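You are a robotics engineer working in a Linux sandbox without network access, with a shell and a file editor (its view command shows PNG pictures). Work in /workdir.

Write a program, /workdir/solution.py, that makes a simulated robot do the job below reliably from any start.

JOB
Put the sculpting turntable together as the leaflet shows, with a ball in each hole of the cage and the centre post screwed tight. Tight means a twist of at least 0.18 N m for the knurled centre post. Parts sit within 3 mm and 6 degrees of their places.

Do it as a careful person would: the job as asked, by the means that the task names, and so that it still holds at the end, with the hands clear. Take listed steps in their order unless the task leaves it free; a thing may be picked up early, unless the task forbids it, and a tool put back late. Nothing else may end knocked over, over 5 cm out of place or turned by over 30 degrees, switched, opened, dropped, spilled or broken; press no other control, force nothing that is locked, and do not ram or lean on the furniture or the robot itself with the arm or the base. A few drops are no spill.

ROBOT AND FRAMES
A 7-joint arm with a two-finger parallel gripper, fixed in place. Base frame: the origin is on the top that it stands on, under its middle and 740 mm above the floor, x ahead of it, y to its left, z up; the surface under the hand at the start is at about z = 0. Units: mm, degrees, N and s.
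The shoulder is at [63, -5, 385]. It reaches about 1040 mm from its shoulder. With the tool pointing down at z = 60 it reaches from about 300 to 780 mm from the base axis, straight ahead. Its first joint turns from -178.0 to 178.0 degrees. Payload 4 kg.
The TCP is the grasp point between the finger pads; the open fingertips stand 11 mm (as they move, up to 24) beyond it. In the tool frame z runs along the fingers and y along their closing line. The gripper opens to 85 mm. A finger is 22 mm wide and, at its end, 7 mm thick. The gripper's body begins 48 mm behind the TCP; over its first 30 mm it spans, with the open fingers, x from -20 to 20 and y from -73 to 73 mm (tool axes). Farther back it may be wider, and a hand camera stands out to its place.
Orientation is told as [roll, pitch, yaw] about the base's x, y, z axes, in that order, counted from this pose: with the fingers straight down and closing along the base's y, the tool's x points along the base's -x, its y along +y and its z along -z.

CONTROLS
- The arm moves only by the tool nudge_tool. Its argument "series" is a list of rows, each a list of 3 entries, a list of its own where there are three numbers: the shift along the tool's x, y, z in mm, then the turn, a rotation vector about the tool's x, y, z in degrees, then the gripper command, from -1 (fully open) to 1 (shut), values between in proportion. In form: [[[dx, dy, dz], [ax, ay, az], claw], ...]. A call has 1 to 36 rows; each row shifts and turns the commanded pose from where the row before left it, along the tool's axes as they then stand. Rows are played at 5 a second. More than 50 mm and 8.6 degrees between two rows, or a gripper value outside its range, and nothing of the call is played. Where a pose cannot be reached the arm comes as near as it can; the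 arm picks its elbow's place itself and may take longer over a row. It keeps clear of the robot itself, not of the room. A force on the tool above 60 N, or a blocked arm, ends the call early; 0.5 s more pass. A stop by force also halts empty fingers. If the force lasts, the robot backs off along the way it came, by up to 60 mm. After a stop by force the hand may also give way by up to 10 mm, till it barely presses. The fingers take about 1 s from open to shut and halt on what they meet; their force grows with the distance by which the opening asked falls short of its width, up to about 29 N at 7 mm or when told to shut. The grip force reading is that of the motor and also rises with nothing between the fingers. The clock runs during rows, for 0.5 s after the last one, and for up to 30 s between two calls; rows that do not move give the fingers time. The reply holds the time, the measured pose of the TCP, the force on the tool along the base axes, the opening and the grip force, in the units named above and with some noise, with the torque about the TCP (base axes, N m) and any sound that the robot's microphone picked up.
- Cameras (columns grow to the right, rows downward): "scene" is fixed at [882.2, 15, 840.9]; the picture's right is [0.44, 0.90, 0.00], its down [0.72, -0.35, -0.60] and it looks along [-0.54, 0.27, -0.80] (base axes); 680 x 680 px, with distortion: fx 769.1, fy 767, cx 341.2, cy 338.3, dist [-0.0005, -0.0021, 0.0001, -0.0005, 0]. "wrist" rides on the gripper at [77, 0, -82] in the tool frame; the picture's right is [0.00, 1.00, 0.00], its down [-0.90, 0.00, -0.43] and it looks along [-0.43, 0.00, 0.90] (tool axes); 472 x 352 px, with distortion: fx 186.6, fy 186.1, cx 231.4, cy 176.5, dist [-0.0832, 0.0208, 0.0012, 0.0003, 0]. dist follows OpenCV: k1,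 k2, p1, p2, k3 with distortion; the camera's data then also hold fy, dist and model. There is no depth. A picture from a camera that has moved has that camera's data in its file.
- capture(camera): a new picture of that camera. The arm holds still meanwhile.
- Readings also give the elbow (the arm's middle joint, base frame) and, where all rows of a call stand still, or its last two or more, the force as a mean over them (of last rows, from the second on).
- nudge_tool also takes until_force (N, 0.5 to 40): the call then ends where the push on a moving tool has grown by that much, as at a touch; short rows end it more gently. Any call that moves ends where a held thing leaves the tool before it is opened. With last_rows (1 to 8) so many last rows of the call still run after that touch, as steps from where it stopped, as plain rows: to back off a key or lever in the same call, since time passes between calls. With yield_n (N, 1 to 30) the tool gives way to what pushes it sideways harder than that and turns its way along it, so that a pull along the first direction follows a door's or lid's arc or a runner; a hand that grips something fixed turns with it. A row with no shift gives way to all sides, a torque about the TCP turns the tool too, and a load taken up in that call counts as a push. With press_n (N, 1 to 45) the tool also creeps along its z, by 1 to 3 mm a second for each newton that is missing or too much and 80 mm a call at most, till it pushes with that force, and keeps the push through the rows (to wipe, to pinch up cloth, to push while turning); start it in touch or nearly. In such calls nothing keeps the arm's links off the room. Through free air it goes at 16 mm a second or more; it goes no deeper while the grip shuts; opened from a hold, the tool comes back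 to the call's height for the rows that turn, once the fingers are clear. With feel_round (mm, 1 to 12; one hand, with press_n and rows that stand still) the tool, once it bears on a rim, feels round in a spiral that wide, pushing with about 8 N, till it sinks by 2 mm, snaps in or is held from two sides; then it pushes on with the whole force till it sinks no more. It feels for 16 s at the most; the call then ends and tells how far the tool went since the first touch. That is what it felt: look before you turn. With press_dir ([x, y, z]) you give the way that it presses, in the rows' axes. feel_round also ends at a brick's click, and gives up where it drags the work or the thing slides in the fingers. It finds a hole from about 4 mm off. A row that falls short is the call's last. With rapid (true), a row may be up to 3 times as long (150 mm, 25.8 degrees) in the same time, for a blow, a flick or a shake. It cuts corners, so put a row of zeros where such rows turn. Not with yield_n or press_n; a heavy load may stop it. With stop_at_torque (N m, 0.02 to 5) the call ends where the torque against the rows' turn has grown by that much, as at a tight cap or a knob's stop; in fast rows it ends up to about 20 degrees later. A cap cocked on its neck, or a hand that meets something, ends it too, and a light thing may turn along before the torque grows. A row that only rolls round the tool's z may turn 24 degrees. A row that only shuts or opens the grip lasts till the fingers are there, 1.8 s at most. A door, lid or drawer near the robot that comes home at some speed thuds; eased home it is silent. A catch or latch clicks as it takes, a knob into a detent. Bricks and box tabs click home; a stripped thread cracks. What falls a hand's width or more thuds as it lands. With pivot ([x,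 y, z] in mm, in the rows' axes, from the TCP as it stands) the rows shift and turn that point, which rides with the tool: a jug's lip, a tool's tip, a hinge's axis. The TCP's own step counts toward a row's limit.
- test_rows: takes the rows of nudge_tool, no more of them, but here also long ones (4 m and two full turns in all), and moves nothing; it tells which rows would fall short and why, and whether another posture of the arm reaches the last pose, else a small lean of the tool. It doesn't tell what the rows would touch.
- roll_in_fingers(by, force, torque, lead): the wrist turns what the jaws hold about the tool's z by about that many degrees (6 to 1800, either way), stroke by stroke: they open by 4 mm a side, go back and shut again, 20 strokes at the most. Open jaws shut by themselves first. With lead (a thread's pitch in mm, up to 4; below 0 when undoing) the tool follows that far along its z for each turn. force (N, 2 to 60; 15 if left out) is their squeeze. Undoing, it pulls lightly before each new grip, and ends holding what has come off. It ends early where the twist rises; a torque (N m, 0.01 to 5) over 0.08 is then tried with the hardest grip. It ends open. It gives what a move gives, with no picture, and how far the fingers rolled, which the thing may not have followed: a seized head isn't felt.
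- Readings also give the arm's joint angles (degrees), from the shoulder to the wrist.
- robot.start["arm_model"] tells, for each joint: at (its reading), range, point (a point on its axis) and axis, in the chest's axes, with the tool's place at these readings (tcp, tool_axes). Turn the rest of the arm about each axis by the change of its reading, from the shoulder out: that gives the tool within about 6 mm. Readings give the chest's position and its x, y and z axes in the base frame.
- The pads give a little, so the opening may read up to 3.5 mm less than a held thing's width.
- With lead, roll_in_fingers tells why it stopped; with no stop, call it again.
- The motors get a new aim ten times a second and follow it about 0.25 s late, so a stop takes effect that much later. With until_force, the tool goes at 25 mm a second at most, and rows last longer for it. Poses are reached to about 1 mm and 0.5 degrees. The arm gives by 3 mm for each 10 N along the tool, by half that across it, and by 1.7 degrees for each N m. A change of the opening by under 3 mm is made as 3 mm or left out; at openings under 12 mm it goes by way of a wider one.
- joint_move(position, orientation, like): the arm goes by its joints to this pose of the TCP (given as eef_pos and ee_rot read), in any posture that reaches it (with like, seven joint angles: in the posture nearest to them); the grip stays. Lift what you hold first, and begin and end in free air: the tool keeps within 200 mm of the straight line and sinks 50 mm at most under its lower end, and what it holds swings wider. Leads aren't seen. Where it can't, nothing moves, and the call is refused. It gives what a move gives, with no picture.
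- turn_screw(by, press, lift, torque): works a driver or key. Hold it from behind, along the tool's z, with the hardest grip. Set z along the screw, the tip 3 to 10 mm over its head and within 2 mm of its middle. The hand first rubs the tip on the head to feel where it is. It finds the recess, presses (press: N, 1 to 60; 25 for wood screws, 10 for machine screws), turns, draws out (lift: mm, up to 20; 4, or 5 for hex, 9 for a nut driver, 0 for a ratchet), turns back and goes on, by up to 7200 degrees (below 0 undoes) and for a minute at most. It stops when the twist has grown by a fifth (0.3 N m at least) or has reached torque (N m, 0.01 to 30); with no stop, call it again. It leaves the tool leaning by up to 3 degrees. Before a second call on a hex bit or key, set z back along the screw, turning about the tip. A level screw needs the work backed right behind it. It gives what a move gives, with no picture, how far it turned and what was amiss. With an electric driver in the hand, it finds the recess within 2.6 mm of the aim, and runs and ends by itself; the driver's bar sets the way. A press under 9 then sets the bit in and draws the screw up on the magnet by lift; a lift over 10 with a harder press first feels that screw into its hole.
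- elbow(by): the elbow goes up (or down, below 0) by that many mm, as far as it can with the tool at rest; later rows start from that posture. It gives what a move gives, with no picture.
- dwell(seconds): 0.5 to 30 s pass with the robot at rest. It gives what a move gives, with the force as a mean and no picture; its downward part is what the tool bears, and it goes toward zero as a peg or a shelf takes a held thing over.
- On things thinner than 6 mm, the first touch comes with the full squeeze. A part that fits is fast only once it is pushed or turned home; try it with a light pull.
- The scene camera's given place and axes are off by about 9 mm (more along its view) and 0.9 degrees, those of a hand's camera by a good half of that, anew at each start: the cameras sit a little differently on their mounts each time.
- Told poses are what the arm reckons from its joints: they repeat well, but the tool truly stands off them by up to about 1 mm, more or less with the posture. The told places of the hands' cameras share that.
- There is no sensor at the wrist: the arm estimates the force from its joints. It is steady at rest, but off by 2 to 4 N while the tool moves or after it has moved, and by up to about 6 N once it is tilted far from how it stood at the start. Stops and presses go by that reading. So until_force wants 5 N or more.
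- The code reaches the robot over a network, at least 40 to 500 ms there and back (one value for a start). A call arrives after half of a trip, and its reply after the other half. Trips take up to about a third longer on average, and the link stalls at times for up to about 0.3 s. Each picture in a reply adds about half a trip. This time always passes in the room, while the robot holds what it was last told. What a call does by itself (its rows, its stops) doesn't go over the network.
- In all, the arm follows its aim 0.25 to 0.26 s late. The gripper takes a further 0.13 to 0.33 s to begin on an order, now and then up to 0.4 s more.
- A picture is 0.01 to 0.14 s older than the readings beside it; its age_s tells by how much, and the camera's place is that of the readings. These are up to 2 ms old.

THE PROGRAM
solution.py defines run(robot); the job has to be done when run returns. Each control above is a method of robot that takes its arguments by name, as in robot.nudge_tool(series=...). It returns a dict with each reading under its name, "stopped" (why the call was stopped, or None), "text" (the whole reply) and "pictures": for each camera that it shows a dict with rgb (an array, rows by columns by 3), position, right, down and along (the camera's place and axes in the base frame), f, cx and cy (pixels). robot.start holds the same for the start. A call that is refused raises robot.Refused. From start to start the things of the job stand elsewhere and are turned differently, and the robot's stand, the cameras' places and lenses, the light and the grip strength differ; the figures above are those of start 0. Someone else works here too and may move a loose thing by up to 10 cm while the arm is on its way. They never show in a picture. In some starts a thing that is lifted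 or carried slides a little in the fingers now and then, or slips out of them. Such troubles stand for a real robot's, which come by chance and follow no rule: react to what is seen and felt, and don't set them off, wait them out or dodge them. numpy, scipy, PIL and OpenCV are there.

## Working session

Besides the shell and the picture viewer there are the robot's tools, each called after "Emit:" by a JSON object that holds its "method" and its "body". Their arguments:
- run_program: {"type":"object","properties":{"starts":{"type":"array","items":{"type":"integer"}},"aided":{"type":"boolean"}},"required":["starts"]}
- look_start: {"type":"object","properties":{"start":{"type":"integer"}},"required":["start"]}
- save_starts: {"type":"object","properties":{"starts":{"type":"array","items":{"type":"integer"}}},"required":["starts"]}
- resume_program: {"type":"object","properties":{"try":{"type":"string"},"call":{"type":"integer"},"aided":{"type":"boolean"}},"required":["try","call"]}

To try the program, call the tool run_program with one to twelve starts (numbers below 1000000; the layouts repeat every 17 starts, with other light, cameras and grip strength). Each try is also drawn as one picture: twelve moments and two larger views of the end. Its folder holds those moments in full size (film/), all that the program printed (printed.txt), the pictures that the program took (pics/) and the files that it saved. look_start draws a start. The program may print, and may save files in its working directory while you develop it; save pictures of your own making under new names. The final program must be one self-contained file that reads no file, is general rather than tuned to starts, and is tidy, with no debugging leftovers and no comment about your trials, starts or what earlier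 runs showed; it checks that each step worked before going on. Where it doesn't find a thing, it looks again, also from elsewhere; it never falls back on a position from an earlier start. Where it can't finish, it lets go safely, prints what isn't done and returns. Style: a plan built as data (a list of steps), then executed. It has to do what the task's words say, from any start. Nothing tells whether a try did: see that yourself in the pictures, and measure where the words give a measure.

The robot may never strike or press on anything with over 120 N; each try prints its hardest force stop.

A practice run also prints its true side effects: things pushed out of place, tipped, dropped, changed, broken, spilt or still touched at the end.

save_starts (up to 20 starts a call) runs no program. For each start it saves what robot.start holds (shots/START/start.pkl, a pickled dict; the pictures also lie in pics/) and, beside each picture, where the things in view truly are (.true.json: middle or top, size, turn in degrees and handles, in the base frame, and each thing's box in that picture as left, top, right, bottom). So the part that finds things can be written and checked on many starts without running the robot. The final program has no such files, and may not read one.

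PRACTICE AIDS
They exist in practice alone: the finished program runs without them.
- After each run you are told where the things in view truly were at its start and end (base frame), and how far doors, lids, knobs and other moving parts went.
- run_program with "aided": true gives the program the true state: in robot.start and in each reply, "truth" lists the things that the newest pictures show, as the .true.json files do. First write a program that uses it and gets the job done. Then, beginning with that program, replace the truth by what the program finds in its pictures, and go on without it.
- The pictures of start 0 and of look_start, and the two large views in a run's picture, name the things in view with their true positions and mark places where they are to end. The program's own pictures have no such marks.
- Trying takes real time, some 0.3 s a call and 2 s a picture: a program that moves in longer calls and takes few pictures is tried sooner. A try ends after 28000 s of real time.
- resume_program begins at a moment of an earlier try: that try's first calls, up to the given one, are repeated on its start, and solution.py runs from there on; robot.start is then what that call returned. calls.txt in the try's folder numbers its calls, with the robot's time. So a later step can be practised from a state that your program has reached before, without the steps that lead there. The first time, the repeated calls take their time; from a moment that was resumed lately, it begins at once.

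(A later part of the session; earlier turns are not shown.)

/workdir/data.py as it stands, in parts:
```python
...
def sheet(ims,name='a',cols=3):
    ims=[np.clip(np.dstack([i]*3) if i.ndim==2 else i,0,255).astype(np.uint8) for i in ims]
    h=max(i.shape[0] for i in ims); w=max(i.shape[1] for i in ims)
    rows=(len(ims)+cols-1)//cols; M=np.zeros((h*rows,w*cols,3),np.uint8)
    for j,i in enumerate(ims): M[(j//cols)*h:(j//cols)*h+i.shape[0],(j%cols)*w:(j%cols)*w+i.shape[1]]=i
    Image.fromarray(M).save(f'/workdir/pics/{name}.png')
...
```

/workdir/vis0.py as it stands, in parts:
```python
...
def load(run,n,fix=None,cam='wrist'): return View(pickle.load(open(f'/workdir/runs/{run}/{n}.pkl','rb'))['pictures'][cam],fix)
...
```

```bash
cd /workdir; sed -n 1,330p src/3_job.py
```

```text
# ---------------------------------------------------------------- the job

SURVEY_Z, LOOKOUT_Z, CARRY_Z, BALL_CARRY_Z = 300.0, 220.0, 140.0, 95.0
LOOKOUTS = ((-250, 30), (250, 0), (0, -40), (-400, 100), (420, 0), (-200, -230), (200, -250))
TWISTS = np.arange(-140.0, 141.0, 10.0)
STUD_TOP, THREAD_START, THREAD_PITCH = 84.0, 81.0, 1.25
TIGHT = 0.35                        # N m: what the job asks, with room for the reading's noise
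PIN_SLANT = 82.0                    # the angle of pin and fingers at which the post can be stood up
MAX_LEAN = 63.0


@dataclass
class Hold:
    """How a part sits in the fingers."""
    part: Part
    grip: Grip
    offset: np.ndarray              # from the TCP to its underside, in the tool frame
    slant: float                    # how far its axis is turned about the fingers' closing line
    spin: float

    @classmethod
    def seen(cls, part, grip, lie, arm):
        x, _, z = frame(lie)[:, 2] @ arm.axes
        return cls(part, grip, (lie[:3] - arm.p) @ arm.axes, float(np.degrees(np.arctan2(x, -z))),
                   lie[3] + lie[5] - arm.pose.yaw - 180.0)

    def lie(self, pose):
        point = pose.p + pose.axes @ self.offset
        return lie_at(point, point[2], pose.yaw + 180.0, self.slant - pose.lean, self.spin)

    def pose_for(self, point, yaw, tilt=0.0):
        """The pose of the hand that brings the part's underside to a point."""
        pose = Pose(np.array(point[:3]), yaw, self.slant - tilt)
        return pose.shifted(-pose.axes @ self.offset)

    def corners(self, pose):
        """Points that span the part."""
        lie = self.lie(pose)
        levels = ([(0.0, 17.0), (17.0, 17.0), (70.0, 5.0)] if self.part is POST
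                  else [(0.0, self.part.radius), (self.part.face, self.part.radius)])
        return lie[:3] + np.vstack([circle(z * UP, r, 24)[0] for z, r in levels]) @ frame(lie).T


class Job:
    def __init__(self, robot):
        self.robot = robot
        self.arm = Arm(robot)
        self.mount = np.zeros(6)
        self.bench = None
        self.hold = None
        self.holes = []                 # the cage's empty holes
        self.turned = 0.0               # how far the post has been screwed on
        self.tight = False

    # ------------------------------------------------------------ getting about

    def view_of(self, picture):
        view = View(picture, self.mount, (self.arm.p, self.arm.axes, self.arm.opening))
        return view

    def look(self):
        reply = self.robot.capture(camera="wrist")
        DEV.view("look", reply, self.view_of(reply["pictures"]["wrist"]), self.mount)  #dev
        return self.view_of(reply["pictures"]["wrist"])

    def go(self, goal):
        """Goes to a pose, over whatever stands in the way."""
        here = self.arm.pose
        speed = 150.0 if self.hold else 250.0
        if gap(here.p, goal.p) > 15.0 or abs(wrap(here.yaw - goal.yaw)) + abs(here.lean - goal.lean) > 15.0:
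            low = [BALL_CARRY_Z] if self.hold and self.hold.part is BALL else []
            for z in low + [CARRY_Z, 190.0, 250.0, 320.0]:
                ends = [pose.level(max(z, pose.p[2])) for pose in (here, goal)]
                if all(self.clear(pose) for pose in way(*ends, 100.0)):
                    break
            for pose in ends:
                self.arm.move(pose, speed)
        self.arm.move(goal, min(speed, 120.0))

    def clear(self, pose):
        if self.hold and self.bench.room(self.hold.corners(pose)).min() < 8.0:
            return False
        return self.bench.hand_room(pose, self.arm.opening).min() > 5.0

    def easiest(self, poses, opening, twist=0.0, but=None):
        """Of some poses, the one with the most room that is nearest to a twist of the hand."""
        def cost(rank, pose):
            room = self.bench.hand_room(pose.shifted(4.0 * UP), opening, but)
            if room.min() < 0.0 or not (pose.reachable and pose.shifted(30.0 * UP).reachable):
                return np.inf
            tight = np.sum(np.maximum(10.0 - room, 0.0) ** 2) / 50.0
            return tight + abs(pose.twist - twist) / 90.0 + rank / len(poses) / 4.0 + abs(pose.lean) / 5.0

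        costs = [cost(rank, pose) for rank, pose in enumerate(poses)]
        if not np.isfinite(costs).any():
            raise Trouble("there is no room for the hand")
        return poses[int(np.argmin(costs))]

    def look_at(self, point, z, back, twist=0.0):
        """Takes a picture from over a point; back moves the camera toward it."""
        reach = np.clip(gap(point, ARM_AXIS), 290.0, 680.0)
        point = at(ARM_AXIS, z) + reach * unit(bearing(point))
        poses = [Pose(point + rise * UP + back * unit(yaw), yaw)
                 for rise in (0.0, 70.0) for yaw in yaw_for(point, TWISTS)]
        self.go(self.easiest(poses, self.arm.opening, twist))
        return self.look()

    # ------------------------------------------------------------ the first look round

    def find_foot(self, views):
        for view in views:
            chart = Chart([view], at(ARM_AXIS, FOOT.seat + FOOT.face), 860.0, 2.5)
            for _, point in chart.peaks(foot_score(chart), FOOT.least, 100.0):
                return lie_at(point, FOOT.seat)
        return None

    def sweep(self):
        """Pictures from high up, further and further round the robot."""
        start = bearing(self.arm.p)
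        for swing in (0, 35, -35, 70, -70, 105, -105):
            point = at(ARM_AXIS, SURVEY_Z + 60.0) + 420.0 * unit(np.clip(start + swing, -110, 110))
            self.arm.move(Pose(point, yaw_for(point, 0.0)))
            yield self.look()

    def survey(self):
        """Finds the foot, the board and the parts, and learns how the hand's camera sits."""
        pictures = self.robot.start["pictures"]
        first = [View(pictures["scene"]), self.view_of(pictures["wrist"])] if self.arm.state is self.robot.start else []
        self.arm.move(self.arm.pose.level(max(self.arm.p[2], SURVEY_Z + 10.0)))
        foot = self.find_foot(first)
        if foot is None:
            foot = self.find_foot(self.sweep())
        side, views = np.sign(self.arm.state["joint angles"][6]), []
        for z, twists in ((SURVEY_Z, (120, 40, -40, -120)), (CARRY_Z - 10.0, (-120, -40, 40, 120))):
            for twist in twists:
                if foot is None:
                    raise Trouble("the foot is not in sight")
                yaw = yaw_for(foot, side * twist)
                self.arm.move(Pose(at(foot, z) + 30.0 * unit(yaw), yaw))
                views.append(self.look())
                if z == SURVEY_Z:
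                    foot = self.find_foot(views[-1:])
        parts = self.calibrate(views, [(FOOT, foot)], (14, 9, 5, 3, 2))
        self.bench = Bench(views[:4], parts[0][1])
        lookouts = [self.look_at(self.bench.point(x, y), LOOKOUT_Z, 20.0) for x, y in LOOKOUTS[:3]]
        for part, count in ((CAGE, 1), (PLATE, 1), (BUSH, 1), (BALL, 6), (POST, 1)):
            found = [entry for view in lookouts
                     for entry in self.bench.spot(part, [view], view.origin, 260.0)]
            kept = []
            for _, lie in sorted(found, key=lambda entry: -entry[0]):
                if all(gap(lie, other) > 25.0 for other in kept):
                    kept.append(lie)
            self.bench.loose += [(part, lie) for lie in kept[:count]]
        rounds = [entry for entry in self.bench.loose if entry[0] in (CAGE, PLATE, BUSH)]
        self.bench.built = self.calibrate(views + lookouts, self.bench.built + rounds, (4, 2.5, 1.5, 1.5))[:1]

    def calibrate(self, views, parts, reaches):
        """Fits the camera's mount so that all views agree on where some parts are."""
        def shape(figures, eye):
            return joined(*[drawn(part, lie, eye) for (part, _), lie in zip(parts, figures.reshape(-1, 6))])

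        guess = np.concatenate([lie for _, lie in parts] + [self.mount])
        spread = np.r_[np.tile((25, 25, 0, 0, 0, 0), len(parts)), 25, 25, 25, 2.5, 2.5, 2.5]
        figures, share = fit(views, shape, guess, spread, reaches, remount=True)
        DEV.note("calibration", figures[-6:].round(2), figures[:2].round(2), share)  #dev
        if share < 0.55:
            raise Trouble("the pictures do not agree")
        self.mount = figures[-6:]
        return [(part, lie) for (part, _), lie in zip(parts, figures.reshape(-1, 6))]

    def surveyed(self):
        return self.bench is not None

    # ------------------------------------------------------------ finding and taking a part

    def leads(self, part):
        """Where a loose part may be: where it was last seen, then what more lookouts show."""
        yield from [lie for other, lie in self.bench.loose if other is part]
        points = [self.bench.point(x, y) for x, y in LOOKOUTS]
        for point in [self.arm.p] + sorted(points, key=lambda point: gap(point, self.arm.p)):
            try:
                view = self.look_at(point, LOOKOUT_Z, 20.0)
            except Trouble:
                continue
            yield from [lie for _, lie in self.bench.spot(part, [view], view.origin, 300.0)]

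    def inspect(self, part, lie):
        """Looks at a loose part from close by; returns its lie, or None if it is not there."""
        twists = (-50.0, 50.0) if part is POST and not upright(lie) else (0.0,)
        point = on_axis(lie, 25.0 if part is POST else 0.0)
        z = max(on_axis(lie, part.height)[2] + 45.0, 100.0)
        views = [self.look_at(point, z, 20.0, twist) for twist in twists]
        return self.nearest(part, views, lie)

    def nearest(self, part, views, lie):
        """The part of this kind that the views show nearest to where it should be."""
        found = self.bench.spot(part, views, lie, 130.0)
        if part is BALL:
            found.sort(key=lambda entry: gap(entry[1], lie))
        return found[0][1] if found else None

    def grasp_for(self, part, lie):
        """How to take a part that lies so: the grip and the pose of the hand."""
        if not upright(lie):
            return self.grasp_for_lying_post(lie)
        grip, poses = part.grip, []
        for lean in (0.0, -8.0, 8.0):
            for yaw in yaw_for(lie, TWISTS):
                pose = Pose(on_axis(lie, grip.along), yaw, lean)
                poses.append(pose.shifted(-grip.aside * pose.axes[:, 1]).backed(tip_reach(grip.width)))
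        return grip, self.easiest(poses, grip.opening, but=part)

    def grasp_for_lying_post(self, lie):
        """By the pin with a leaning hand, ready to be stood up; failing that, from straight above."""
        course, tilt = lie[3:5]
        ways = [(grip, course + 180.0, PIN_SLANT - tilt) for grip in (PIN_GRIP, NARROW_PIN_GRIP)]
        ways += [(grip, yaw, 0.0) for grip in (PIN_GRIP, NARROW_PIN_GRIP, SIDE_HEAD_GRIP)
                 for yaw in (course + 180.0, course)]
        for depths in ((8.0, 7.0, 6.0, 5.0), (4.0, 3.0, 2.0)):
            for grip, yaw, lean in ways:
                for depth in depths:
                    pose = Pose(on_axis(lie, grip.along), yaw, lean).backed(tip_reach(grip.width) - depth)
                    room = min(self.bench.hand_room(pose.backed(back), opening, POST).min()
                               for back, opening in ((0, grip.width), (0, grip.opening), (45, grip.opening)))
                    if room > 2.0 and pose.reachable:
                        return grip, pose
        raise Trouble("there is no room to take the post")

    def approach(self, part):
        """Brings the open fingers over a part; returns its lie, the grip and the pose to take it in."""
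        for lie in self.leads(part):
            self.bench.forget(part, lie)
            if part is POST:
                lie = self.inspect(part, lie)
            for _ in range(5):
                if lie is None:
                    break
                grip, pose = self.grasp_for(part, lie)
                self.arm.fingers(grip.opening)
                self.bench.loose.append((part, lie))
                self.go(pose.backed(part.height - grip.along + 22.0 if upright(lie) else 42.0))
                self.bench.forget(part, lie)
                view = self.look()
                seen, sure = locate(part, [view], [lie], 5.0, LEVEL if upright(lie) else STILL_LYING)
                if sure > part.sure and gap(seen, lie) < 4.0:
                    shift = on_axis(seen, grip.along) - on_axis(lie, grip.along)
                    return seen, grip, pose.shifted(shift)
                lie = self.inspect(part, lie) if part is POST else self.nearest(part, [view], lie)
        raise Trouble(f"the {part.name} is not to be found")

    def pick(self, part):
        lie, grip, pose = self.approach(part)
        try:
            self.arm.settle(pose.backed(float((pose.p - self.arm.p) @ pose.axes[:, 2])), 0.8)
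            if self.arm.feel(pose, 22.0) > 3.0:
                raise Trouble(f"the fingers met something on their way to the {part.name}")
            self.arm.grip(grip.width)
        except Trouble:
            self.arm.fingers(grip.opening)
            self.arm.move(pose.backed(50.0), 60.0)
            self.bench.loose.append((part, lie))
            raise
        self.hold = Hold.seen(part, grip, lie, self.arm)
        self.hold.offset[1] = grip.aside
        DEV.note("hold", part.name, self.hold.offset.round(1), round(self.hold.slant, 1))  #dev
        self.arm.move(self.arm.pose.shifted(25.0 * UP), 40.0)

    def check_hold(self, view):
        """Sees how the part sits in the fingers now, and leaves it out of the view."""
        hold = self.hold
        pose = replace(self.arm.pose, p=self.arm.p)
        if hold.part is not BALL:
            lie, sure = locate(hold.part, [view], [hold.lie(pose)], 8.0, IN_HAND)
            seen = Hold.seen(hold.part, hold.grip, lie, self.arm)
            DEV.note("in hand", hold.part.name, (seen.offset - hold.offset).round(1), round(seen.slant - hold.slant, 1), round(sure, 2))  #dev
            DEV.lie(hold.part.name, hold.lie(pose), 0, 0)  #dev
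            if sure > hold.part.sure and (np.linalg.norm(seen.offset - hold.offset) > 2.0
                                          or abs(seen.slant - hold.slant) > 4.0):
                self.hold = seen
        view.hide(self.hold.corners(pose))

    # ------------------------------------------------------------ putting a part somewhere

    def lower(self, goal, press=3.0, feel_round=False):
        """Brings the held part straight down till it rests, with the hand at about this pose."""
        top = goal.level(self.arm.pose.p[2])
        self.arm.settle(top)
        left = self.arm.feel(goal.shifted(-press * UP)) - press
        if left > 2.5 and feel_round:
            self.arm.play([self.arm.pose] * 3, press_n=8.0, feel_round=4.0)
            DEV.note(self.arm.state["text"][-400:])  #dev
            left = self.arm.p[2] - goal.p[2]
            if left > 2.5:
                left = self.arm.feel(self.arm.pose.level(goal.p[2] - press)) - press
        if left > 2.5:
            self.arm.move(self.arm.pose.level(top.p[2]), 60.0)
            raise Trouble(f"the {self.hold.part.name} stopped {left:.0f} mm short of its place")

    def release(self, rise=45.0):
        """Opens the fingers and draws them back; a finger inside the plate stays where it is."""
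        grip, self.hold = self.hold.grip, None
        if grip.aside:
            self.arm.fingers(grip.width + 7.0, -2.3 * self.arm.axes[:, 1])
        else:
            self.arm.fingers(grip.opening)
        self.arm.move(self.arm.pose.backed(rise), 60.0)

    def free_spots(self, radius):
        """Level places on the board with this much room round them, the nearest first."""
        points = [self.bench.point(x, y) for x in range(-240, 241, 40) for y in range(-100, 61, 40)]
        points = [point for point in points if self.bench.room(at(point, 0.0)) > radius + 30.0
                  and self.bench.ground(point, radius) == self.bench.ground(point, -0.7 * radius) == BOARD_TOP]
        return sorted(points, key=lambda point: gap(point, self.arm.p))

    def set_down(self):
        """Lays the held part on a free place; the post across the arm, so that it is easy to take."""
        hold = self.hold
        lying = abs(hold.slant) > 45.0
        tilt = np.copysign(101.0, hold.slant) if lying else 0.0
        poses = []
        for point in self.free_spots(55.0 if hold.part is POST else hold.part.radius):
            for yaw in yaw_for(point, np.array([-90.0, 90.0] if lying else [0.0, -60.0, 60.0])):
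                shift = 16.5 * UP + np.sign(tilt) * 35.0 * unit(yaw) if lying else ORIGIN
                poses.append(hold.pose_for(point + shift, yaw, tilt))
        goal = self.easiest(poses, hold.grip.opening)
        self.go(goal.shifted(30.0 * UP))
        self.arm.feel(goal.shifted(-4.0 * UP))
        lie = hold.lie(self.arm.pose)
```

```bash
cd /workdir; sed -n 330,800p src/3_job.py; cat dev.py data.py build.py
```

```text
        lie = hold.lie(self.arm.pose)
        self.bench.loose.append((hold.part, lie if tilt >= 0 else lie * (1, 1, 1, 1, -1, 1) + (0, 0, 0, 180, 0, 0)))
        self.release()

    # ------------------------------------------------------------ the turntable

    @property
    def axis(self):
        """The foot's lie, which is that of the turntable's axis."""
        return self.bench.built[0][1]

    def see_top(self, view):
        """Finds the turntable by its topmost part; returns how far it was from where it was thought."""
        built = self.bench.built
        index = max(k for k, (part, _) in enumerate(built) if part not in (BALL, POST))
        part, old = built[index]
        spins = np.arange(-28.0, 29.0, 4.0) if part is CAGE else [0.0]
        lie, sure = locate(part, [view], [old + (0, 0, 0, 0, 0, spin) for spin in spins], 110.0)
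        if sure < part.sure:
            raise Trouble(f"the {part.name} is not to be seen in the turntable")
        moved = gap(lie, old)
        if moved > 3.0 or part in (FOOT, BUSH):
            shift = np.r_[lie[:2] - (old if moved > 3.0 else self.axis)[:2], 0, 0, 0, 0]
            built[:] = [(other, place + shift) for other, place in built]
        built[index] = (part, lie)
        return moved

    def aim(self, twist=0.0):
        """With a part in the hand: looks at it and at the turntable till both hold still."""
        for _ in range(4):
            view = self.look_at(self.axis, CARRY_Z, 75.0, twist)
            self.check_hold(view)
            if self.see_top(view) < 3.0:
                return self.arm.pose.yaw
        raise Trouble("the turntable does not stay in one place")

    def stack(self, part):
        """Puts a part over the spindle."""
        if not self.hold:
            self.pick(part)
        yaw = self.aim()
        self.go(self.hold.pose_for(at(self.axis, STUD_TOP + 12.0), yaw))
        self.lower(self.hold.pose_for(at(self.axis, part.seat), yaw), feel_round=True)
        self.release()

    def sits(self, part):
        """Whether a part is seen in its place on the spindle."""
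        view = self.look_at(self.axis, CARRY_Z, 35.0)
        spins = np.arange(0.0, 60.0, 4.0) if part is CAGE else [0.0]
        guesses = [lie_at(self.axis, part.seat, spin=spin) for spin in spins]
        lie, sure = locate(part, [view], guesses, 8.0)
        raised, _ = locate(part, [view], [lie], 1.0, (10, 10, 10, 0, 0, 0))
        if sure < part.sure or gap(lie, self.axis) > (5.0 if part is PLATE else 3.0) or abs(raised[2] - part.seat) > 4.0:
            return False
        self.bench.built.append((part, lie))
        if part is CAGE:
            self.count_balls(view)
        return True

    def cage_holes(self):
        cage = next(lie for part, lie in self.bench.built if part is CAGE)
        return [at(cage, BALL.seat) + HOLE_CIRCLE * unit(cage[5] + 60.0 * k) for k in range(6)]

    def count_balls(self, view):
        """Tells the cage's full holes from its empty ones: a ball is full of reflections."""
        self.bench.built = [entry for entry in self.bench.built if entry[0] is not BALL]
        self.holes = []
        for hole in self.cage_holes():
            chart = Chart([view], hole + BALL.face * UP, 16.0)
            busy = chart.clutter(5.5)[16, 16]
            DEV.note("hole", hole.round(), round(float(busy), 2), "true", [t["centre"] for t in DEV.truth or [] if t["name"].endswith("ball") and gap(t["centre"], hole) < 9])  #dev
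            if busy > 0.25:
                self.bench.built.append((BALL, lie_at(hole, hole[2])))
            else:
                self.holes.append(hole)

    def add_ball(self, _):
        if not self.hold:
            self.pick(BALL)
        hole = min(self.holes, key=lambda point: gap(point, self.arm.p))
        for _ in range(4):
            inward = wrap(180.0 + heading(hole - self.axis[:3]) - bearing(hole))
            goal = self.easiest([self.hold.pose_for(hole + 2.5 * UP, yaw) for yaw in yaw_for(hole, TWISTS)],
                                BALL.grip.opening, inward)
            self.go(goal.level(BALL_CARRY_Z))
            view = self.look()
            self.check_hold(view)
            index = int(np.argmin([gap(hole, other) for other in self.cage_holes()]))
            self.see_top(view)
            shift, hole = self.cage_holes()[index] - hole, self.cage_holes()[index]
            if np.linalg.norm(shift) < 4.0:
                self.lower(goal.shifted(shift), press=0.0)
                self.release()
                return
        raise Trouble("the cage does not stay in one place")

    def balls_in(self, count):
        view = self.look_at(self.axis, CARRY_Z, 40.0, self.arm.pose.twist)
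        self.see_top(view)
        self.count_balls(view)
        return 6 - len(self.holes) >= count

    # ------------------------------------------------------------ the centre post

    def stand_post(self):
        """Takes the post by its pin and stands it on its head; lays it more handily first if need be."""
        for _ in range(3):
            if not self.hold:
                self.pick(POST)
            if abs(self.hold.slant) < 45.0 or (self.hold.grip is not SIDE_HEAD_GRIP
                                               and 45.0 < self.hold.slant < MAX_LEAN + 27.0):
                break
            self.set_down()
        else:
            raise Trouble("the post could not be taken by its pin")
        if abs(self.hold.slant) < 45.0:
            self.set_down()
            return

        def standing(point, yaw):
            tilt = max(self.hold.slant - MAX_LEAN, 0.0)
            return self.hold.pose_for(point + 16.0 * np.sin(np.radians(tilt)) * UP, yaw, tilt)

        points = [self.bench.point(*TRAY_MIDDLE)] + self.free_spots(30.0)
        ways = [(point, yaw) for point in points for yaw in yaw_for(point, np.array([0.0, -25.0, 25.0]))]
        poses = [standing(*way) for way in ways]
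        easiest = self.easiest(poses, self.hold.grip.opening)
        point, yaw = next(way for way, pose in zip(ways, poses) if pose is easiest)
        self.go(easiest.shifted(30.0 * UP))
        self.check_hold(self.look())
        self.arm.move(standing(point, yaw).shifted(15.0 * UP), 40.0)
        self.arm.feel(standing(point, yaw).shifted(-8.0 * UP), 10.0, 6.0)
        self.release(55.0)
        self.bench.loose.append((POST, lie_at(point, point[2])))

    def post_stands(self):
        for index, (part, lie) in enumerate(self.bench.loose):
            if part is POST and upright(lie):
                self.bench.forget(POST, lie)
                self.bench.loose.append((POST, lie))
                view = self.look_at(lie, CARRY_Z, 20.0)
                seen, sure = locate(POST, [view], [lie], 20.0)
                self.bench.loose[-1] = (POST, seen if sure > POST.sure else lie + (0, 0, 0, 0, 90, 0))
                return sure > POST.sure
        return False

    def start_post(self):
        """Takes the post by its head, sets it on the stud and turns it till the thread holds it."""
        if not self.hold:
            self.pick(POST)
        if abs(self.hold.slant) > 45.0:
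            self.stand_post()
            self.pick(POST)
        yaw = self.aim(110.0)
        if abs(self.hold.slant) > 4.0:
            self.set_down()
            raise Trouble("the post sits askew in the fingers")
        self.go(self.hold.pose_for(at(self.axis, STUD_TOP + 10.0), yaw))
        self.lower(self.hold.pose_for(at(self.axis, THREAD_START - 1.0), yaw), feel_round=True)
        centre = self.hold.lie(self.arm.pose)
        self.arm.play([self.hold.pose_for(centre, yaw - angle) for angle in np.arange(20.0, 221.0, 20.0)],
                      press_n=5.0)
        self.turned = 220.0
        resting = self.arm.pose
        left = self.arm.feel(resting.shifted(7.0 * UP), 6.0, 8.0)
        DEV.note("pull left", left)  #dev
        if left < 3.0:
            raise Trouble("the thread did not take")
        self.arm.move(resting, 10.0)
        self.arm.fingers(POST.grip.opening)
        self.hold = None
        self.bench.built.append((POST, lie_at(self.axis, THREAD_START)))

    def post_started(self):
        return self.turned > 0.0 and not self.hold

    def tighten_post(self):
        """Rolls the post down till the twist has twice risen to what is asked."""
        rose = 0
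        for _ in range(8):
            reply = self.robot.roll_in_fingers(by=900, force=20, torque=TIGHT, lead=THREAD_PITCH)
            self.arm.take_reply(reply)
            self.arm.asked = self.arm.opening
            rolled = abs(reply["fingers rolled"])
            self.turned += rolled
            DEV.note("rolled", rolled, self.turned, reply["strokes"], reply["stopped"])  #dev
            stiff = "twist" in (reply["stopped"] or "")
            rose = (rose + 1 if rolled < 45.0 else 1) if stiff else 0
            if rose == 2:
                self.tight = True
                return

    def post_tight(self):
        self.arm.move(self.arm.pose.level(LOOKOUT_Z - 25.0), 80.0)
        self.arm.fingers(FULL_OPEN)
        pose = self.arm.pose
        self.arm.move(pose.shifted(-40.0 * unit(pose.yaw)), 80.0)
        view = self.look()
        lie, sure = locate(POST, [view], [lie_at(self.axis, POST.seat)], 0.5, (0.7, 0.7, 10, 0, 0, 0))
        return self.tight and sure > POST.sure and abs(lie[2] - POST.seat) < 3.5

    # ------------------------------------------------------------ running the plan

    def carry_out(self, step):
        """Does a step and checks it, several times if need be; returns whether it is done."""
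        for _ in range(step.tries):
            for action in (step.do, step.check):
                try:
                    DEV.note("==", step.title, action.__name__)  #dev
                    if action is step.check and self.hold:
                        break
                    if action(self, *step.arguments):
                        return True
                except (Trouble, self.robot.Refused) as trouble:
                    print(f"{step.title}: {trouble}")
                    DEV.note("!!", trouble)  #dev
                    self.recover()
        return False

    def recover(self):
        """After a part has slipped: the hand is empty, and the part has to be looked for."""
        if self.hold and self.arm.load is None:
            self.hold = None
            self.arm.fingers(FULL_OPEN)

    def let_go(self):
        """Lays down what is held and lifts the open hand clear."""
        for action in (self.set_down, lambda: self.arm.fingers(max(self.arm.opening + 8.0, 45.0)),
                       lambda: self.arm.move(self.arm.pose.level(max(self.arm.p[2], LOOKOUT_Z)), 80.0)):
            try:
                if self.hold or action != self.set_down:
                    action()
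            except (Trouble, self.robot.Refused) as trouble:
                print(f"letting go: {trouble}")


@dataclass(frozen=True)
class Step:
    title: str
    do: Callable
    check: Callable
    arguments: tuple = ()
    tries: int = 5


PLAN = [
    Step("look the bench over", Job.survey, Job.surveyed, tries=3),
    Step("cage over the spindle", Job.stack, Job.sits, (CAGE,)),
    *[Step(f"ball {count} into the cage", Job.add_ball, Job.balls_in, (count,)) for count in range(1, 7)],
    Step("plate onto the balls", Job.stack, Job.sits, (PLATE,)),
    Step("bush into the plate", Job.stack, Job.sits, (BUSH,)),
    Step("centre post stood on its head", Job.stand_post, Job.post_stands),
    Step("centre post onto the stud", Job.start_post, Job.post_started),
    Step("centre post screwed tight", Job.tighten_post, Job.post_tight, tries=1),
]


def run(robot):
    job = Job(robot)
    for number, step in enumerate(PLAN):
        if not job.carry_out(step):
            job.let_go()
            print("Not done:", "; ".join(rest.title for rest in PLAN[number:]))
            return
        print("Done:", step.title)
    job.let_go()
import pickle,numpy as np,time
np.set_printoptions(suppress=True,linewidth=250)
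class Dev:
    log=None; k=0; truth=None; quiet=False; clock=0
    def note(s,*a):
        if s.quiet: return
        if s.log is None: s.log=open('moves.txt','w')
        print(*a,file=s.log,flush=True)
    def reply(s,arm):
        l=arm.state; s.clock=l['clock']
        s.note(' ',l['clock'],l['eef_pos'],l['ee_rot'],'F',l['contact_force'],'Tz',l['torque'][2],'op',l['opening'],'q',np.round(l['joint angles']).astype(int).tolist(),(l['stopped'] or '')[:110],*[(k,v) for k,v in l.items() if v and('sound' in k or 'hear' in k or 'micro' in k)])
    def view(s,name,reply,view,mount):
        s.k+=1; s.truth=reply.get('truth')
        pickle.dump(dict(pic=view.lens,hand=view.hand,mount=np.array(mount),truth=s.truth),open(f'v{s.k:03d}_{name}.pkl','wb'))
        s.note('view',s.k,name)
    def lie(s,name,lie,best,share):
        from scipy.spatial.transform import Rotation
        mid=lie[:3]+Rotation.from_euler('ZYZ',lie[3:],degrees=True).as_matrix()[:,2]*dict(foot=36,cage=8,ball=9.5,plate=10,bush=11.3,post=35)[name]
        T=[t for t in s.truth or [] if t['name'].endswith(name)]; out=''
        if T:
            t=min(T,key=lambda t:np.linalg.norm(mid-t['centre'])); out=f"ERR {(mid-t['centre']).round(1)} true tilt {t['tilt']} yaw {t['yaw']}"
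        s.note('lie',name,lie.round(1),f'match {best:.2f} share {share:.2f}',out)
DEV=Dev()
"""dev: offline data access"""
import pickle,glob,json,numpy as np,cv2,os
from PIL import Image
def source(*parts):
    ns={}
    exec('from dev import DEV\n'+''.join(open(f).read() for f in sorted(glob.glob('/workdir/src/*.py')) if not parts or os.path.basename(f)[0] in parts),ns)
    return ns
def truth(lst,T=None):
    T={} if T is None else T; balls=[]
    for t in lst or []:
        n=t['name'].split()[-1]
        if n=='ball': balls.append(t['centre'])
        else: T[n]=t
    if len(balls)>=len(T.get('balls',[])): T['balls']=balls
    return T
def recs(run): return {os.path.basename(f)[5:-4]:pickle.load(open(f,'rb')) for f in sorted(glob.glob(f'/workdir/runs/{run}/v*.pkl'))}
RUNS=[f'011_start{k}' for k in (1,4,5,6,7,10,11,12,13,16)]
def sheet(ims,name='a',cols=3):
    ims=[np.clip(np.dstack([i]*3) if i.ndim==2 else i,0,255).astype(np.uint8) for i in ims]
    h=max(i.shape[0] for i in ims); w=max(i.shape[1] for i in ims)
    rows=(len(ims)+cols-1)//cols; M=np.zeros((h*rows,w*cols,3),np.uint8)
    for j,i in enumerate(ims): M[(j//cols)*h:(j//cols)*h+i.shape[0],(j%cols)*w:(j%cols)*w+i.shape[1]]=i
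    Image.fromarray(M).save(f'/workdir/pics/{name}.png')
def start(i): return pickle.load(open(f'/workdir/shots/{i}/start.pkl','rb'))
def start_truth(i):
    T={}
    for c in ('wrist','scene'): truth(json.load(open(f'/workdir/shots/{i}/pics/000_{c}.true.json'))['things'],T)
    return T
"""dev: build.py [final] -> solution.py"""
import sys,glob
src=''.join(open(f).read() for f in sorted(glob.glob('/workdir/src/*.py')))
if 'final' in sys.argv:
    src=''.join(l for l in src.splitlines(True) if not l.rstrip().endswith('#dev')); assert 'DEV' not in src
else:
    src="import sys; sys.path.insert(0,'/workdir')\nfrom dev import Dev; DEV=Dev()\n"+src
compile(src,'solution.py','exec'); open('/workdir/solution.py','w').write(src); print(len(src.splitlines()),'lines')
```

```bash
cd /workdir; grep -v '^  ' runs/012_start1/moves.txt | cut -c1-200
```

```text
== look the bench over survey
view 1 look
view 2 look
view 3 look
view 4 look
view 5 look
view 6 look
view 7 look
view 8 look
calibration [ 1.28  0.62 12.22 -0.02 -0.33  0.65] [429.21 266.59] 0.8888888888888888
board [429.2 267.6 180. ] 302.0 624.0 [428.6 265.8 179.9] 0.8701657458563536
view 9 look
view 10 look
view 11 look
sighting cage [245. 221.  12.] 0.62
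lie cage [244.5 221.7  12.    0.    0.   -0.9] match 0.69 share 0.63 ERR [-0.5 -1.3  0. ] true tilt 0 yaw 0.0
sighting cage [245. 222.  12.] 0.69
lie cage [243.1 221.1  12.    0.    0.    0.1] match 0.79 share 0.85 ERR [-1.9 -1.9  0. ] true tilt 0 yaw 0.0
sighting plate [635. 331.  12.] 0.86
lie plate [635.1 331.1  12.    0.    0.    0. ] match 0.92 share 0.99 ERR [ 0.1 -1.9  0. ] true tilt 0 yaw 0.0
sighting bush [289. 350.  12.] 0.78
lie bush [289.4 350.9  12.    0.    0.   -0. ] match 0.85 share 1.00 ERR [-0.6 -2.1  0.3] true tilt 0 yaw 0.0
sighting bush [290. 351.  12.] 0.64
lie bush [289.3 351.8  12.    0.    0.   -6. ] match 0.65 share 1.00 ERR [-0.7 -1.2  0.3] true tilt 0 yaw 0.0
sighting ball [654. 167.  22.] 0.65
sighting ball [609. 168.  22.] 0.64
sighting ball [655. 217.  22.] 0.58
sighting ball [565. 168.  22.] 0.54
sighting ball [610. 217.  22.] 0.5
sighting ball [565. 218.  22.] 0.44
lie ball [654.5 166.5  21.5   0.    0.  -10. ] match 0.90 share 1.00 ERR [-0.5 -1.5  0. ] true tilt 0 yaw 0.0
lie ball [609.8 166.7  21.5   0.    0.   -9.6] match 0.88 share 1.00 ERR [-0.2 -1.3  0. ] true tilt 0 yaw 0.0
lie ball [654.5 216.3  21.5   0.    0.  -10. ] match 0.75 share 0.92 ERR [-0.5 -1.7  0. ] true tilt 0 yaw 0.0
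lie ball [565.3 166.7  21.5   0.    0.   -3.6] match 0.81 share 1.00 ERR [ 0.3 -1.3  0. ] true tilt 0 yaw 0.0
lie ball [610.  216.2  21.5   0.    0.  -10. ] match 0.67 share 0.83 ERR [-0.  -1.8  0. ] true tilt 0 yaw 0.0
lie ball [565.3 216.3  21.5   0.    0.  -10. ] match 0.65 share 0.88 ERR [ 0.3 -1.7  0. ] true tilt 0 yaw 0.0
sighting ball [608. 167.  22.] 0.55
sighting ball [563. 167.  22.] 0.5
sighting ball [564. 217.  22.] 0.49
lie ball [608.6 166.7  21.5   0.    0.  -10. ] match 0.70 share 0.71 ERR [-1.4 -1.3  0. ] true tilt 0 yaw 0.0
lie ball [562.4 165.8  21.5   0.    0.   10. ] match 0.65 share 0.58 ERR [-2.6 -2.2  0. ] true tilt 0 yaw 0.0
lie ball [564.1 217.   21.5   0.    0.    9.6] match 0.63 share 0.79 ERR [-0.9 -1.   0. ] true tilt 0 yaw 0.0
sighting post [190. 326.  12.] 0.58
lie post [201.  330.2  27.  213.  101.5   0. ] match 0.54 share 0.85 ERR [ 0.2 -2.5 -3. ] true tilt 102 yaw -146.0
sighting post [870. 172.  12.] 0.34
lie post [842.5 168.1  19.  105.   81.    0. ] match 0.36 share 0.46 ERR [ 661.6 -112.5    1.5] true tilt 102 yaw -146.0
calibration [ 1.42  1.06 12.48  0.14 -0.33  0.52] [429.21 266.6 ] 0.8741074783915821
== look the bench over surveyed
== cage over the spindle stack
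view 12 look
lie cage [244.8 221.2  12.    0.    0.    0. ] match 0.92 share 0.97 ERR [-0.2 -1.8  0. ] true tilt 0 yaw 0.0
hold cage [ 0.2  0.  32.1] -0.0
view 13 look
lie cage [368.4 221.9 107.   35.9   0.6 -50. ] match 0.81 share 0.87 ERR [-0.5 -1.1 -1. ] true tilt 0 yaw -14.0
in hand cage [-0.2  0.7  0.3] 0.4 0.84
lie cage [368.2 222.6 107.3  35.9   0.1 -50.3] match 0.00 share 0.00 ERR [-0.8 -0.4 -0.7] true tilt 0 yaw -14.0
lie foot [429.1 266.6  12.    0.    0.   -0. ] match 0.66 share 0.92 ERR [-0.9 -1.4 -0. ] true tilt 0 yaw 0.0
== cage over the spindle sits
view 14 look
lie cage [429.4 265.8  34.3   0.    0.   45.7] match 0.76 share 0.88 ERR [-1.6 -1.2  0.3] true tilt 0 yaw -14.0
lie cage [429.4 265.8  33.3   0.    0.   45.7] match 0.81 share 0.90 ERR [-1.6 -1.2 -0.7] true tilt 0 yaw -14.0
hole [462. 299.  34.] 0.02 true []
hole [417. 310.  34.] 0.03 true []
hole [385. 277.  34.] 0.27 true []
hole [397. 233.  34.] 0.37 true []
hole [442. 222.  34.] 0.44 true []
hole [474. 254.  34.] 0.59 true []
== ball 1 into the cage add_ball
view 15 look
lie ball [654.9 166.3  21.5   0.    0.  -20. ] match 0.79 share 0.62 ERR [-0.1 -1.7  0. ] true tilt 0 yaw 0.0
hold ball [-0.   0.  29.4] 0.0
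view 16 look
lie cage [430.5 265.5  34.3   0.    0.   46.4] match 0.66 share 0.45 ERR [-0.5 -1.5  0.3] true tilt 0 yaw -14.0
== ball 1 into the cage balls_in
view 17 look
lie cage [429.6 266.2  34.3   0.    0.   45.5] match 0.72 share 0.81 ERR [-1.4 -0.8  0.3] true tilt 0 yaw -14.0
hole [462. 299.  34.] 0.5 true [[463.0, 299.0, 44.0]]
hole [417. 311.  34.] 0.35 true []
hole [385. 278.  34.] 0.66 true []
hole [397. 233.  34.] 0.0 true []
hole [442. 222.  34.] 0.0 true []
hole [474. 255.  34.] 0.34 true []
== ball 2 into the cage add_ball
view 18 look
lie ball [609.7 166.5  21.5   0.    0.  -19.6] match 0.82 share 0.71 ERR [-0.3 -1.5  0. ] true tilt 0 yaw 0.0
hold ball [ 0.2  0.  29.3] -0.1
view 19 look
lie cage [430.5 266.   34.3   0.    0.   45.5] match 0.74 share 0.57 ERR [-0.5 -1.   0.3] true tilt 0 yaw -14.0
== ball 2 into the cage balls_in
view 20 look
lie cage [430.  265.8  34.3   0.    0.   45.9] match 0.61 share 0.66 ERR [-1.  -1.2  0.3] true tilt 0 yaw -14.0
hole [462. 299.  34.] 0.52 true [[463.0, 299.0, 44.0]]
hole [417. 310.  34.] 0.0 true []
hole [385. 277.  34.] 0.02 true []
hole [398. 233.  34.] 0.14 true []
hole [443. 222.  34.] 0.55 true [[444.0, 222.0, 44.0]]
hole [475. 255.  34.] 0.25 true []
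== ball 3 into the cage add_ball
view 21 look
lie ball [564.5 167.2  21.5   0.    0.    6.4] match 0.83 share 0.75 ERR [-0.5 -0.8  0. ] true tilt 0 yaw 0.0
hold ball [-0.5  0.  29.4] 0.2
view 22 look
lie cage [431.  265.9  34.3   0.    0.   45.2] match 0.69 share 0.56 ERR [-0.  -1.1  0.3] true tilt 0 yaw -14.0
== ball 3 into the cage balls_in
view 23 look
lie cage [431.2 266.1  34.3   0.    0.   44.8] match 0.63 share 0.67 ERR [ 0.2 -0.9  0.3] true tilt 0 yaw -14.0
hole [464. 298.  34.] 0.54 true [[463.0, 299.0, 44.0]]
hole [419. 311.  34.] 0.09 true []
hole [387. 278.  34.] 0.0 true []
hole [398. 234.  34.] 0.01 true []
hole [443. 222.  34.] 0.58 true [[444.0, 222.0, 44.0]]
hole [476. 254.  34.] 0.52 true [[476.0, 255.0, 44.0]]
== ball 4 into the cage add_ball
view 24 look
lie ball [654.6 217.1  21.5   0.    0.  -20. ] match 0.69 share 0.71 ERR [-0.4 -0.9  0. ] true tilt 0 yaw 0.0
hold ball [ 0.1  0.  29.9] 0.1
view 25 look
lie cage [430.  266.7  34.3   0.    0.   45.6] match 0.72 share 0.52 ERR [-1.  -0.3  0.3] true tilt 0 yaw -14.0
== ball 4 into the cage balls_in
view 26 look
lie cage [430.3 266.2  34.3   0.    0.   46.7] match 0.72 share 0.60 ERR [-0.7 -0.8  0.3] true tilt 0 yaw -14.0
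hole [462. 300.  34.] 0.57 true [[463.0, 299.0, 44.0]]
hole [417. 310.  34.] 0.5 true [[419.0, 311.0, 44.0]]
hole [386. 277.  34.] 0.52 true []
hole [399. 233.  34.] 0.0 true []
hole [444. 222.  34.] 0.7 true [[444.0, 222.0, 44.0]]
hole [475. 256.  34.] 0.72 true [[476.0, 255.0, 44.0]]
== ball 5 into the cage add_ball
view 27 look
lie ball [564.3 217.2  21.5   0.    0.   -0. ] match 0.76 share 0.62 ERR [-0.7 -0.8  0. ] true tilt 0 yaw 0.0
hold ball [ 0.2  0.  29.5] 0.0
view 28 look
lie cage [430.2 265.9  34.3   0.    0.   45.2] match 0.67 share 0.53 ERR [-0.8 -1.1  0.3] true tilt 0 yaw -14.0
== ball 5 into the cage balls_in
view 29 look
lie cage [429.9 265.9  34.3   0.    0.   44.9] match 0.66 share 0.65 ERR [-1.1 -1.1  0.3] true tilt 0 yaw -14.0
hole [462. 298.  34.] 0.53 true [[463.0, 299.0, 44.0]]
hole [418. 310.  34.] 0.53 true [[419.0, 311.0, 44.0]]
hole [385. 278.  34.] 0.09 true []
hole [397. 233.  34.] 0.43 true [[399.0, 234.0, 44.0]]
hole [442. 221.  34.] 0.62 true [[444.0, 222.0, 44.0]]
hole [474. 254.  34.] 0.58 true [[476.0, 255.0, 44.0]]
== ball 6 into the cage add_ball
view 30 look
lie ball [610.4 216.2  21.5   0.    0.  -17.7] match 0.77 share 0.58 ERR [ 0.4 -1.8  0. ] true tilt 0 yaw 0.0
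hold ball [ 0.1  0.  29.5] -0.1
view 31 look
lie cage [429.3 266.5  34.3   0.    0.   45.7] match 0.69 share 0.52 ERR [-1.7 -0.5  0.3] true tilt 0 yaw -14.0
== ball 6 into the cage balls_in
view 32 look
lie cage [429.8 266.1  34.3   0.    0.   45.7] match 0.71 share 0.66 ERR [-1.2 -0.9  0.3] true tilt 0 yaw -14.0
hole [462. 299.  34.] 0.58 true [[463.0, 299.0, 44.0]]
hole [417. 310.  34.] 0.6 true [[419.0, 311.0, 44.0]]
hole [385. 277.  34.] 0.44 true [[385.0, 279.0, 44.0]]
hole [398. 233.  34.] 0.58 true [[399.0, 234.0, 44.0]]
hole [442. 222.  34.] 0.69 true [[444.0, 222.0, 44.0]]
hole [474. 255.  34.] 0.7 true [[476.0, 255.0, 44.0]]
== plate onto the balls stack
view 33 look
lie plate [634.8 332.2  12.    0.    0.   -7.4] match 0.82 share 0.80 ERR [-0.2 -0.8  0. ] true tilt 0 yaw 0.0
hold plate [-0.2 44.3 30.5] -0.1
view 34 look
lie plate [394.5 186.2 108.2  35.8   0.5 -38.8] match 0.52 share 0.89 ERR [-0.4 -1.8 -0.8] true tilt 0 yaw 6.0
in hand plate [-0.8  1.4  1. ] 0.5 0.68
lie plate [394.3 187.8 109.1  35.8  -0.1 -37.4] match 0.00 share 0.00 ERR [-0.7 -0.2  0.1] true tilt 0 yaw 6.0
lie cage [429.5 266.2  34.3   0.    0.   44.8] match 0.42 share 0.62 ERR [-1.5 -0.8  0.3] true tilt 0 yaw -14.0
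== plate onto the balls sits
view 35 look
lie plate [429.4 266.4  43.3   0.    0.   -6.9] match 0.74 share 0.93 ERR [ 0.4 -1.6  0.3] true tilt 0 yaw 6.0
lie plate [429.1 266.2  42.1   0.    0.   -6.9] match 0.77 share 0.95 ERR [ 0.1 -1.8 -0.9] true tilt 0 yaw 6.0
== bush into the plate stack
view 36 look
lie bush [290.2 352.   12.    0.    0.   -0. ] match 0.84 share 0.92 ERR [ 0.2 -1.   0.3] true tilt 0 yaw 0.0
hold bush [-0.   0.  36.5] -0.2
view 37 look
lie bush [367.2 220.7 101.6  35.9   0.2 -56.6] match 0.79 share 0.84 ERR [-1.8 -2.3 -2.1] true tilt 1 yaw -21.0
in hand bush [-1.7  0.8  2.1] 0.5 0.82
lie bush [367.9 222.5 103.7  35.9  -0.2 -56.8] match 0.00 share 0.00 ERR [-1.1 -0.5 -0. ] true tilt 1 yaw -21.0
lie plate [428.9 266.4  43.3   0.    0.  -14.7] match 0.85 share 0.97 ERR [-0.1 -1.6  0.3] true tilt 0 yaw 6.0
== bush into the plate sits
view 38 look
lie bush [430.3 267.   51.4   0.    0.    5.5] match 0.78 share 0.88 ERR [-0.7 -1.   0.7] true tilt 0 yaw -21.0
lie bush [430.1 266.8  50.6   0.    0.    5.5] match 0.78 share 0.83 ERR [-0.9 -1.2 -0.1] true tilt 0 yaw -21.0
== centre post stood on its head stand_post
view 39 look
view 40 look
sighting post [190. 332.  12.] 0.62
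sighting post [136. 287.  12.] 0.34
lie post [197.8 337.6  30.8 217.9 102.3   0. ] match 0.60 share 0.65 ERR [ 0.8 -0.4  0.3] true tilt 100 yaw 152.0
lie post [129.6 283.2  16.3  39.1  82.5   0. ] match 0.34 share 0.45 ERR [-13.4 -12.   -2.1] true tilt 100 yaw 152.0
view 41 look
lie post [197.6 337.8  30.8 218.3 102.3   0. ] match 0.63 share 0.71 ERR [ 0.8 -0.4  0.3] true tilt 100 yaw 152.0
hold post [31.4  0.   8.9] -102.0
view 42 look
view 43 look
sighting post [218. 315.  12.] 0.59
lie post [220.5 312.6  28.2 158.9  98.9   0. ] match 0.64 share 0.49 ERR [-0.8 -2.9 -0.2] true tilt 100 yaw 92.0
view 44 look
lie post [222.  313.1  28.2 157.5  98.9   0. ] match 0.77 share 0.87 ERR [ 1.  -1.6 -0.2] true tilt 100 yaw 92.0
hold post [-32.8   0.   22.8] 82.0
view 45 look
lie post [615.6 192.5  61.   19.2  15.6  -1.4] match 0.25 share 0.60 ERR [ 3.4  1.6 -1.3] true tilt 20 yaw -138.0
in hand post [4.  1.2 6. ] -3.2 0.39
lie post [608.3 191.3  60.2  19.2  18.9  -1.4] match 0.00 share 0.00 ERR [-2.   1.  -2.7] true tilt 20 yaw -138.0
== centre post stood on its head post_stands
view 46 look
lie post [608.8 186.9  24.    0.    0.   -0. ] match 0.55 share 0.70 ERR [-0.2 -1.1  0. ] true tilt 0 yaw -135.0
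== centre post onto the stud start_post
view 47 look
sighting post [612. 185.  12.] 0.61
sighting post [598. 209.  12.] 0.43
sighting post [667. 163.  12.] 0.39
sighting post [666. 217.  12.] 0.38
sighting post [570. 226.  12.] 0.34
lie post [608.3 186.9  24.    0.    0.   -0. ] match 0.57 share 0.62 ERR [-0.7 -1.1  0. ] true tilt 0 yaw -135.0
lie post [608.3 186.9  24.    0.    0.   -0. ] match 0.38 share 0.65 ERR [-0.7 -1.1  0. ] true tilt 0 yaw -135.0
view 48 look
lie post [609.  187.3  24.    0.    0.   -0. ] match 0.70 share 0.81 ERR [ 0.  -0.7  0. ] true tilt 0 yaw -135.0
hold post [-0.3  0.  26.9] 0.0
view 49 look
lie post [484.  212.2 112.1 135.9   4.9 -18.7] match 0.59 share 0.96 ERR [-2.1  1.3  0. ] true tilt 0 yaw -22.0
in hand post [-1.2 -0.3  0.4] 4.8 0.75
lie post [483.3 213.2 112.5 135.9   0.  -18.7] match 0.00 share 0.00 ERR [-0.7  0.2  0.5] true tilt 0 yaw -22.0
lie bush [430.5 266.8  51.4   0.    0.    5.5] match 0.32 share 0.48 ERR [-0.5 -1.2  0.7] true tilt 0 yaw -21.0
!! the bush is not to be seen in the turntable
== centre post onto the stud post_started
== centre post onto the stud start_post
view 50 look
lie post [484.2 212.1 111.9 135.9   4.9 -18.7] match 0.64 share 0.96 ERR [-1.9  1.2 -0.2] true tilt 0 yaw -22.0
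in hand post [-0.2  0.1  0.2] -0.0 0.78
lie post [483.9 212.1 112.1 135.9   4.8 -18.7] match 0.00 share 0.00 ERR [-2.2  1.2  0. ] true tilt 0 yaw -22.0
lie bush [430.4 267.   51.4   0.    0.    5.5] match 0.36 share 0.53 ERR [-0.6 -1.   0.7] true tilt 0 yaw -21.0
!! the bush is not to be seen in the turntable
== centre post onto the stud post_started
== centre post onto the stud start_post
view 51 look
lie post [484.2 212.1 111.8 135.9   4.9 -18.7] match 0.64 share 0.96 ERR [-1.9  1.2 -0.3] true tilt 0 yaw -22.0
in hand post [-0.2  0.1  0.3] -0.0 0.78
lie post [483.9 212.1 112.1 135.9   4.8 -18.7] match 0.00 share 0.00 ERR [-2.2  1.2  0. ] true tilt 0 yaw -22.0
lie bush [430.4 267.   51.4   0.    0.    5.5] match 0.38 share 0.58 ERR [-0.6 -1.   0.7] true tilt 0 yaw -21.0
!! the bush is not to be seen in the turntable
== centre post onto the stud post_started
== centre post onto the stud start_post
view 52 look
lie post [484.2 212.2 111.9 135.9   4.9 -18.7] match 0.64 share 0.96 ERR [-2.   1.3 -0.2] true tilt 0 yaw -22.0
in hand post [-0.1  0.1  0.3] 0.0 0.78
lie post [483.9 212.1 112.1 135.9   4.8 -18.7] match 0.00 share 0.00 ERR [-2.2  1.2  0. ] true tilt 0 yaw -22.0
lie bush [430.4 267.   51.4   0.    0.    5.5] match 0.34 share 0.53 ERR [-0.6 -1.   0.7] true tilt 0 yaw -21.0
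!! the bush is not to be seen in the turntable
== centre post onto the stud post_started
== centre post onto the stud start_post
view 53 look
lie post [484.2 212.2 111.9 135.9   4.8 -18.7] match 0.64 share 0.96 ERR [-1.9  1.2 -0.2] true tilt 0 yaw -22.0
in hand post [-0.1  0.1  0.2] -0.0 0.78
lie post [483.9 212.1 112.1 135.9   4.8 -18.7] match 0.00 share 0.00 ERR [-2.2  1.2  0. ] true tilt 0 yaw -22.0
lie bush [430.3 267.   51.4   0.    0.    5.5] match 0.34 share 0.52 ERR [-0.7 -1.   0.7] true tilt 0 yaw -21.0
!! the bush is not to be seen in the turntable
== centre post onto the stud post_started
```

```bash
cd /workdir; cat > show.py <<'EOF'
import sys,pickle,glob,cv2,numpy as np
from data import *
run=sys.argv[1]; ks=[int(k) for k in sys.argv[2:]]
ims=[]
for k in ks:
    r=pickle.load(open(glob.glob(f'runs/{run}/v{k:03d}_*.pkl')[0],'rb'))
    im=cv2.resize(r['pic']['rgb'],None,fx=1.5,fy=1.5,interpolation=cv2.INTER_CUBIC)
    cv2.putText(im,str(k),(5,20),0,0.7,(255,0,0),2)
    ims.append(im)
sheet(ims,'a',2)
EOF
python3 show.py 012_start1 49 14 17 26
```

```text
(no output)
```

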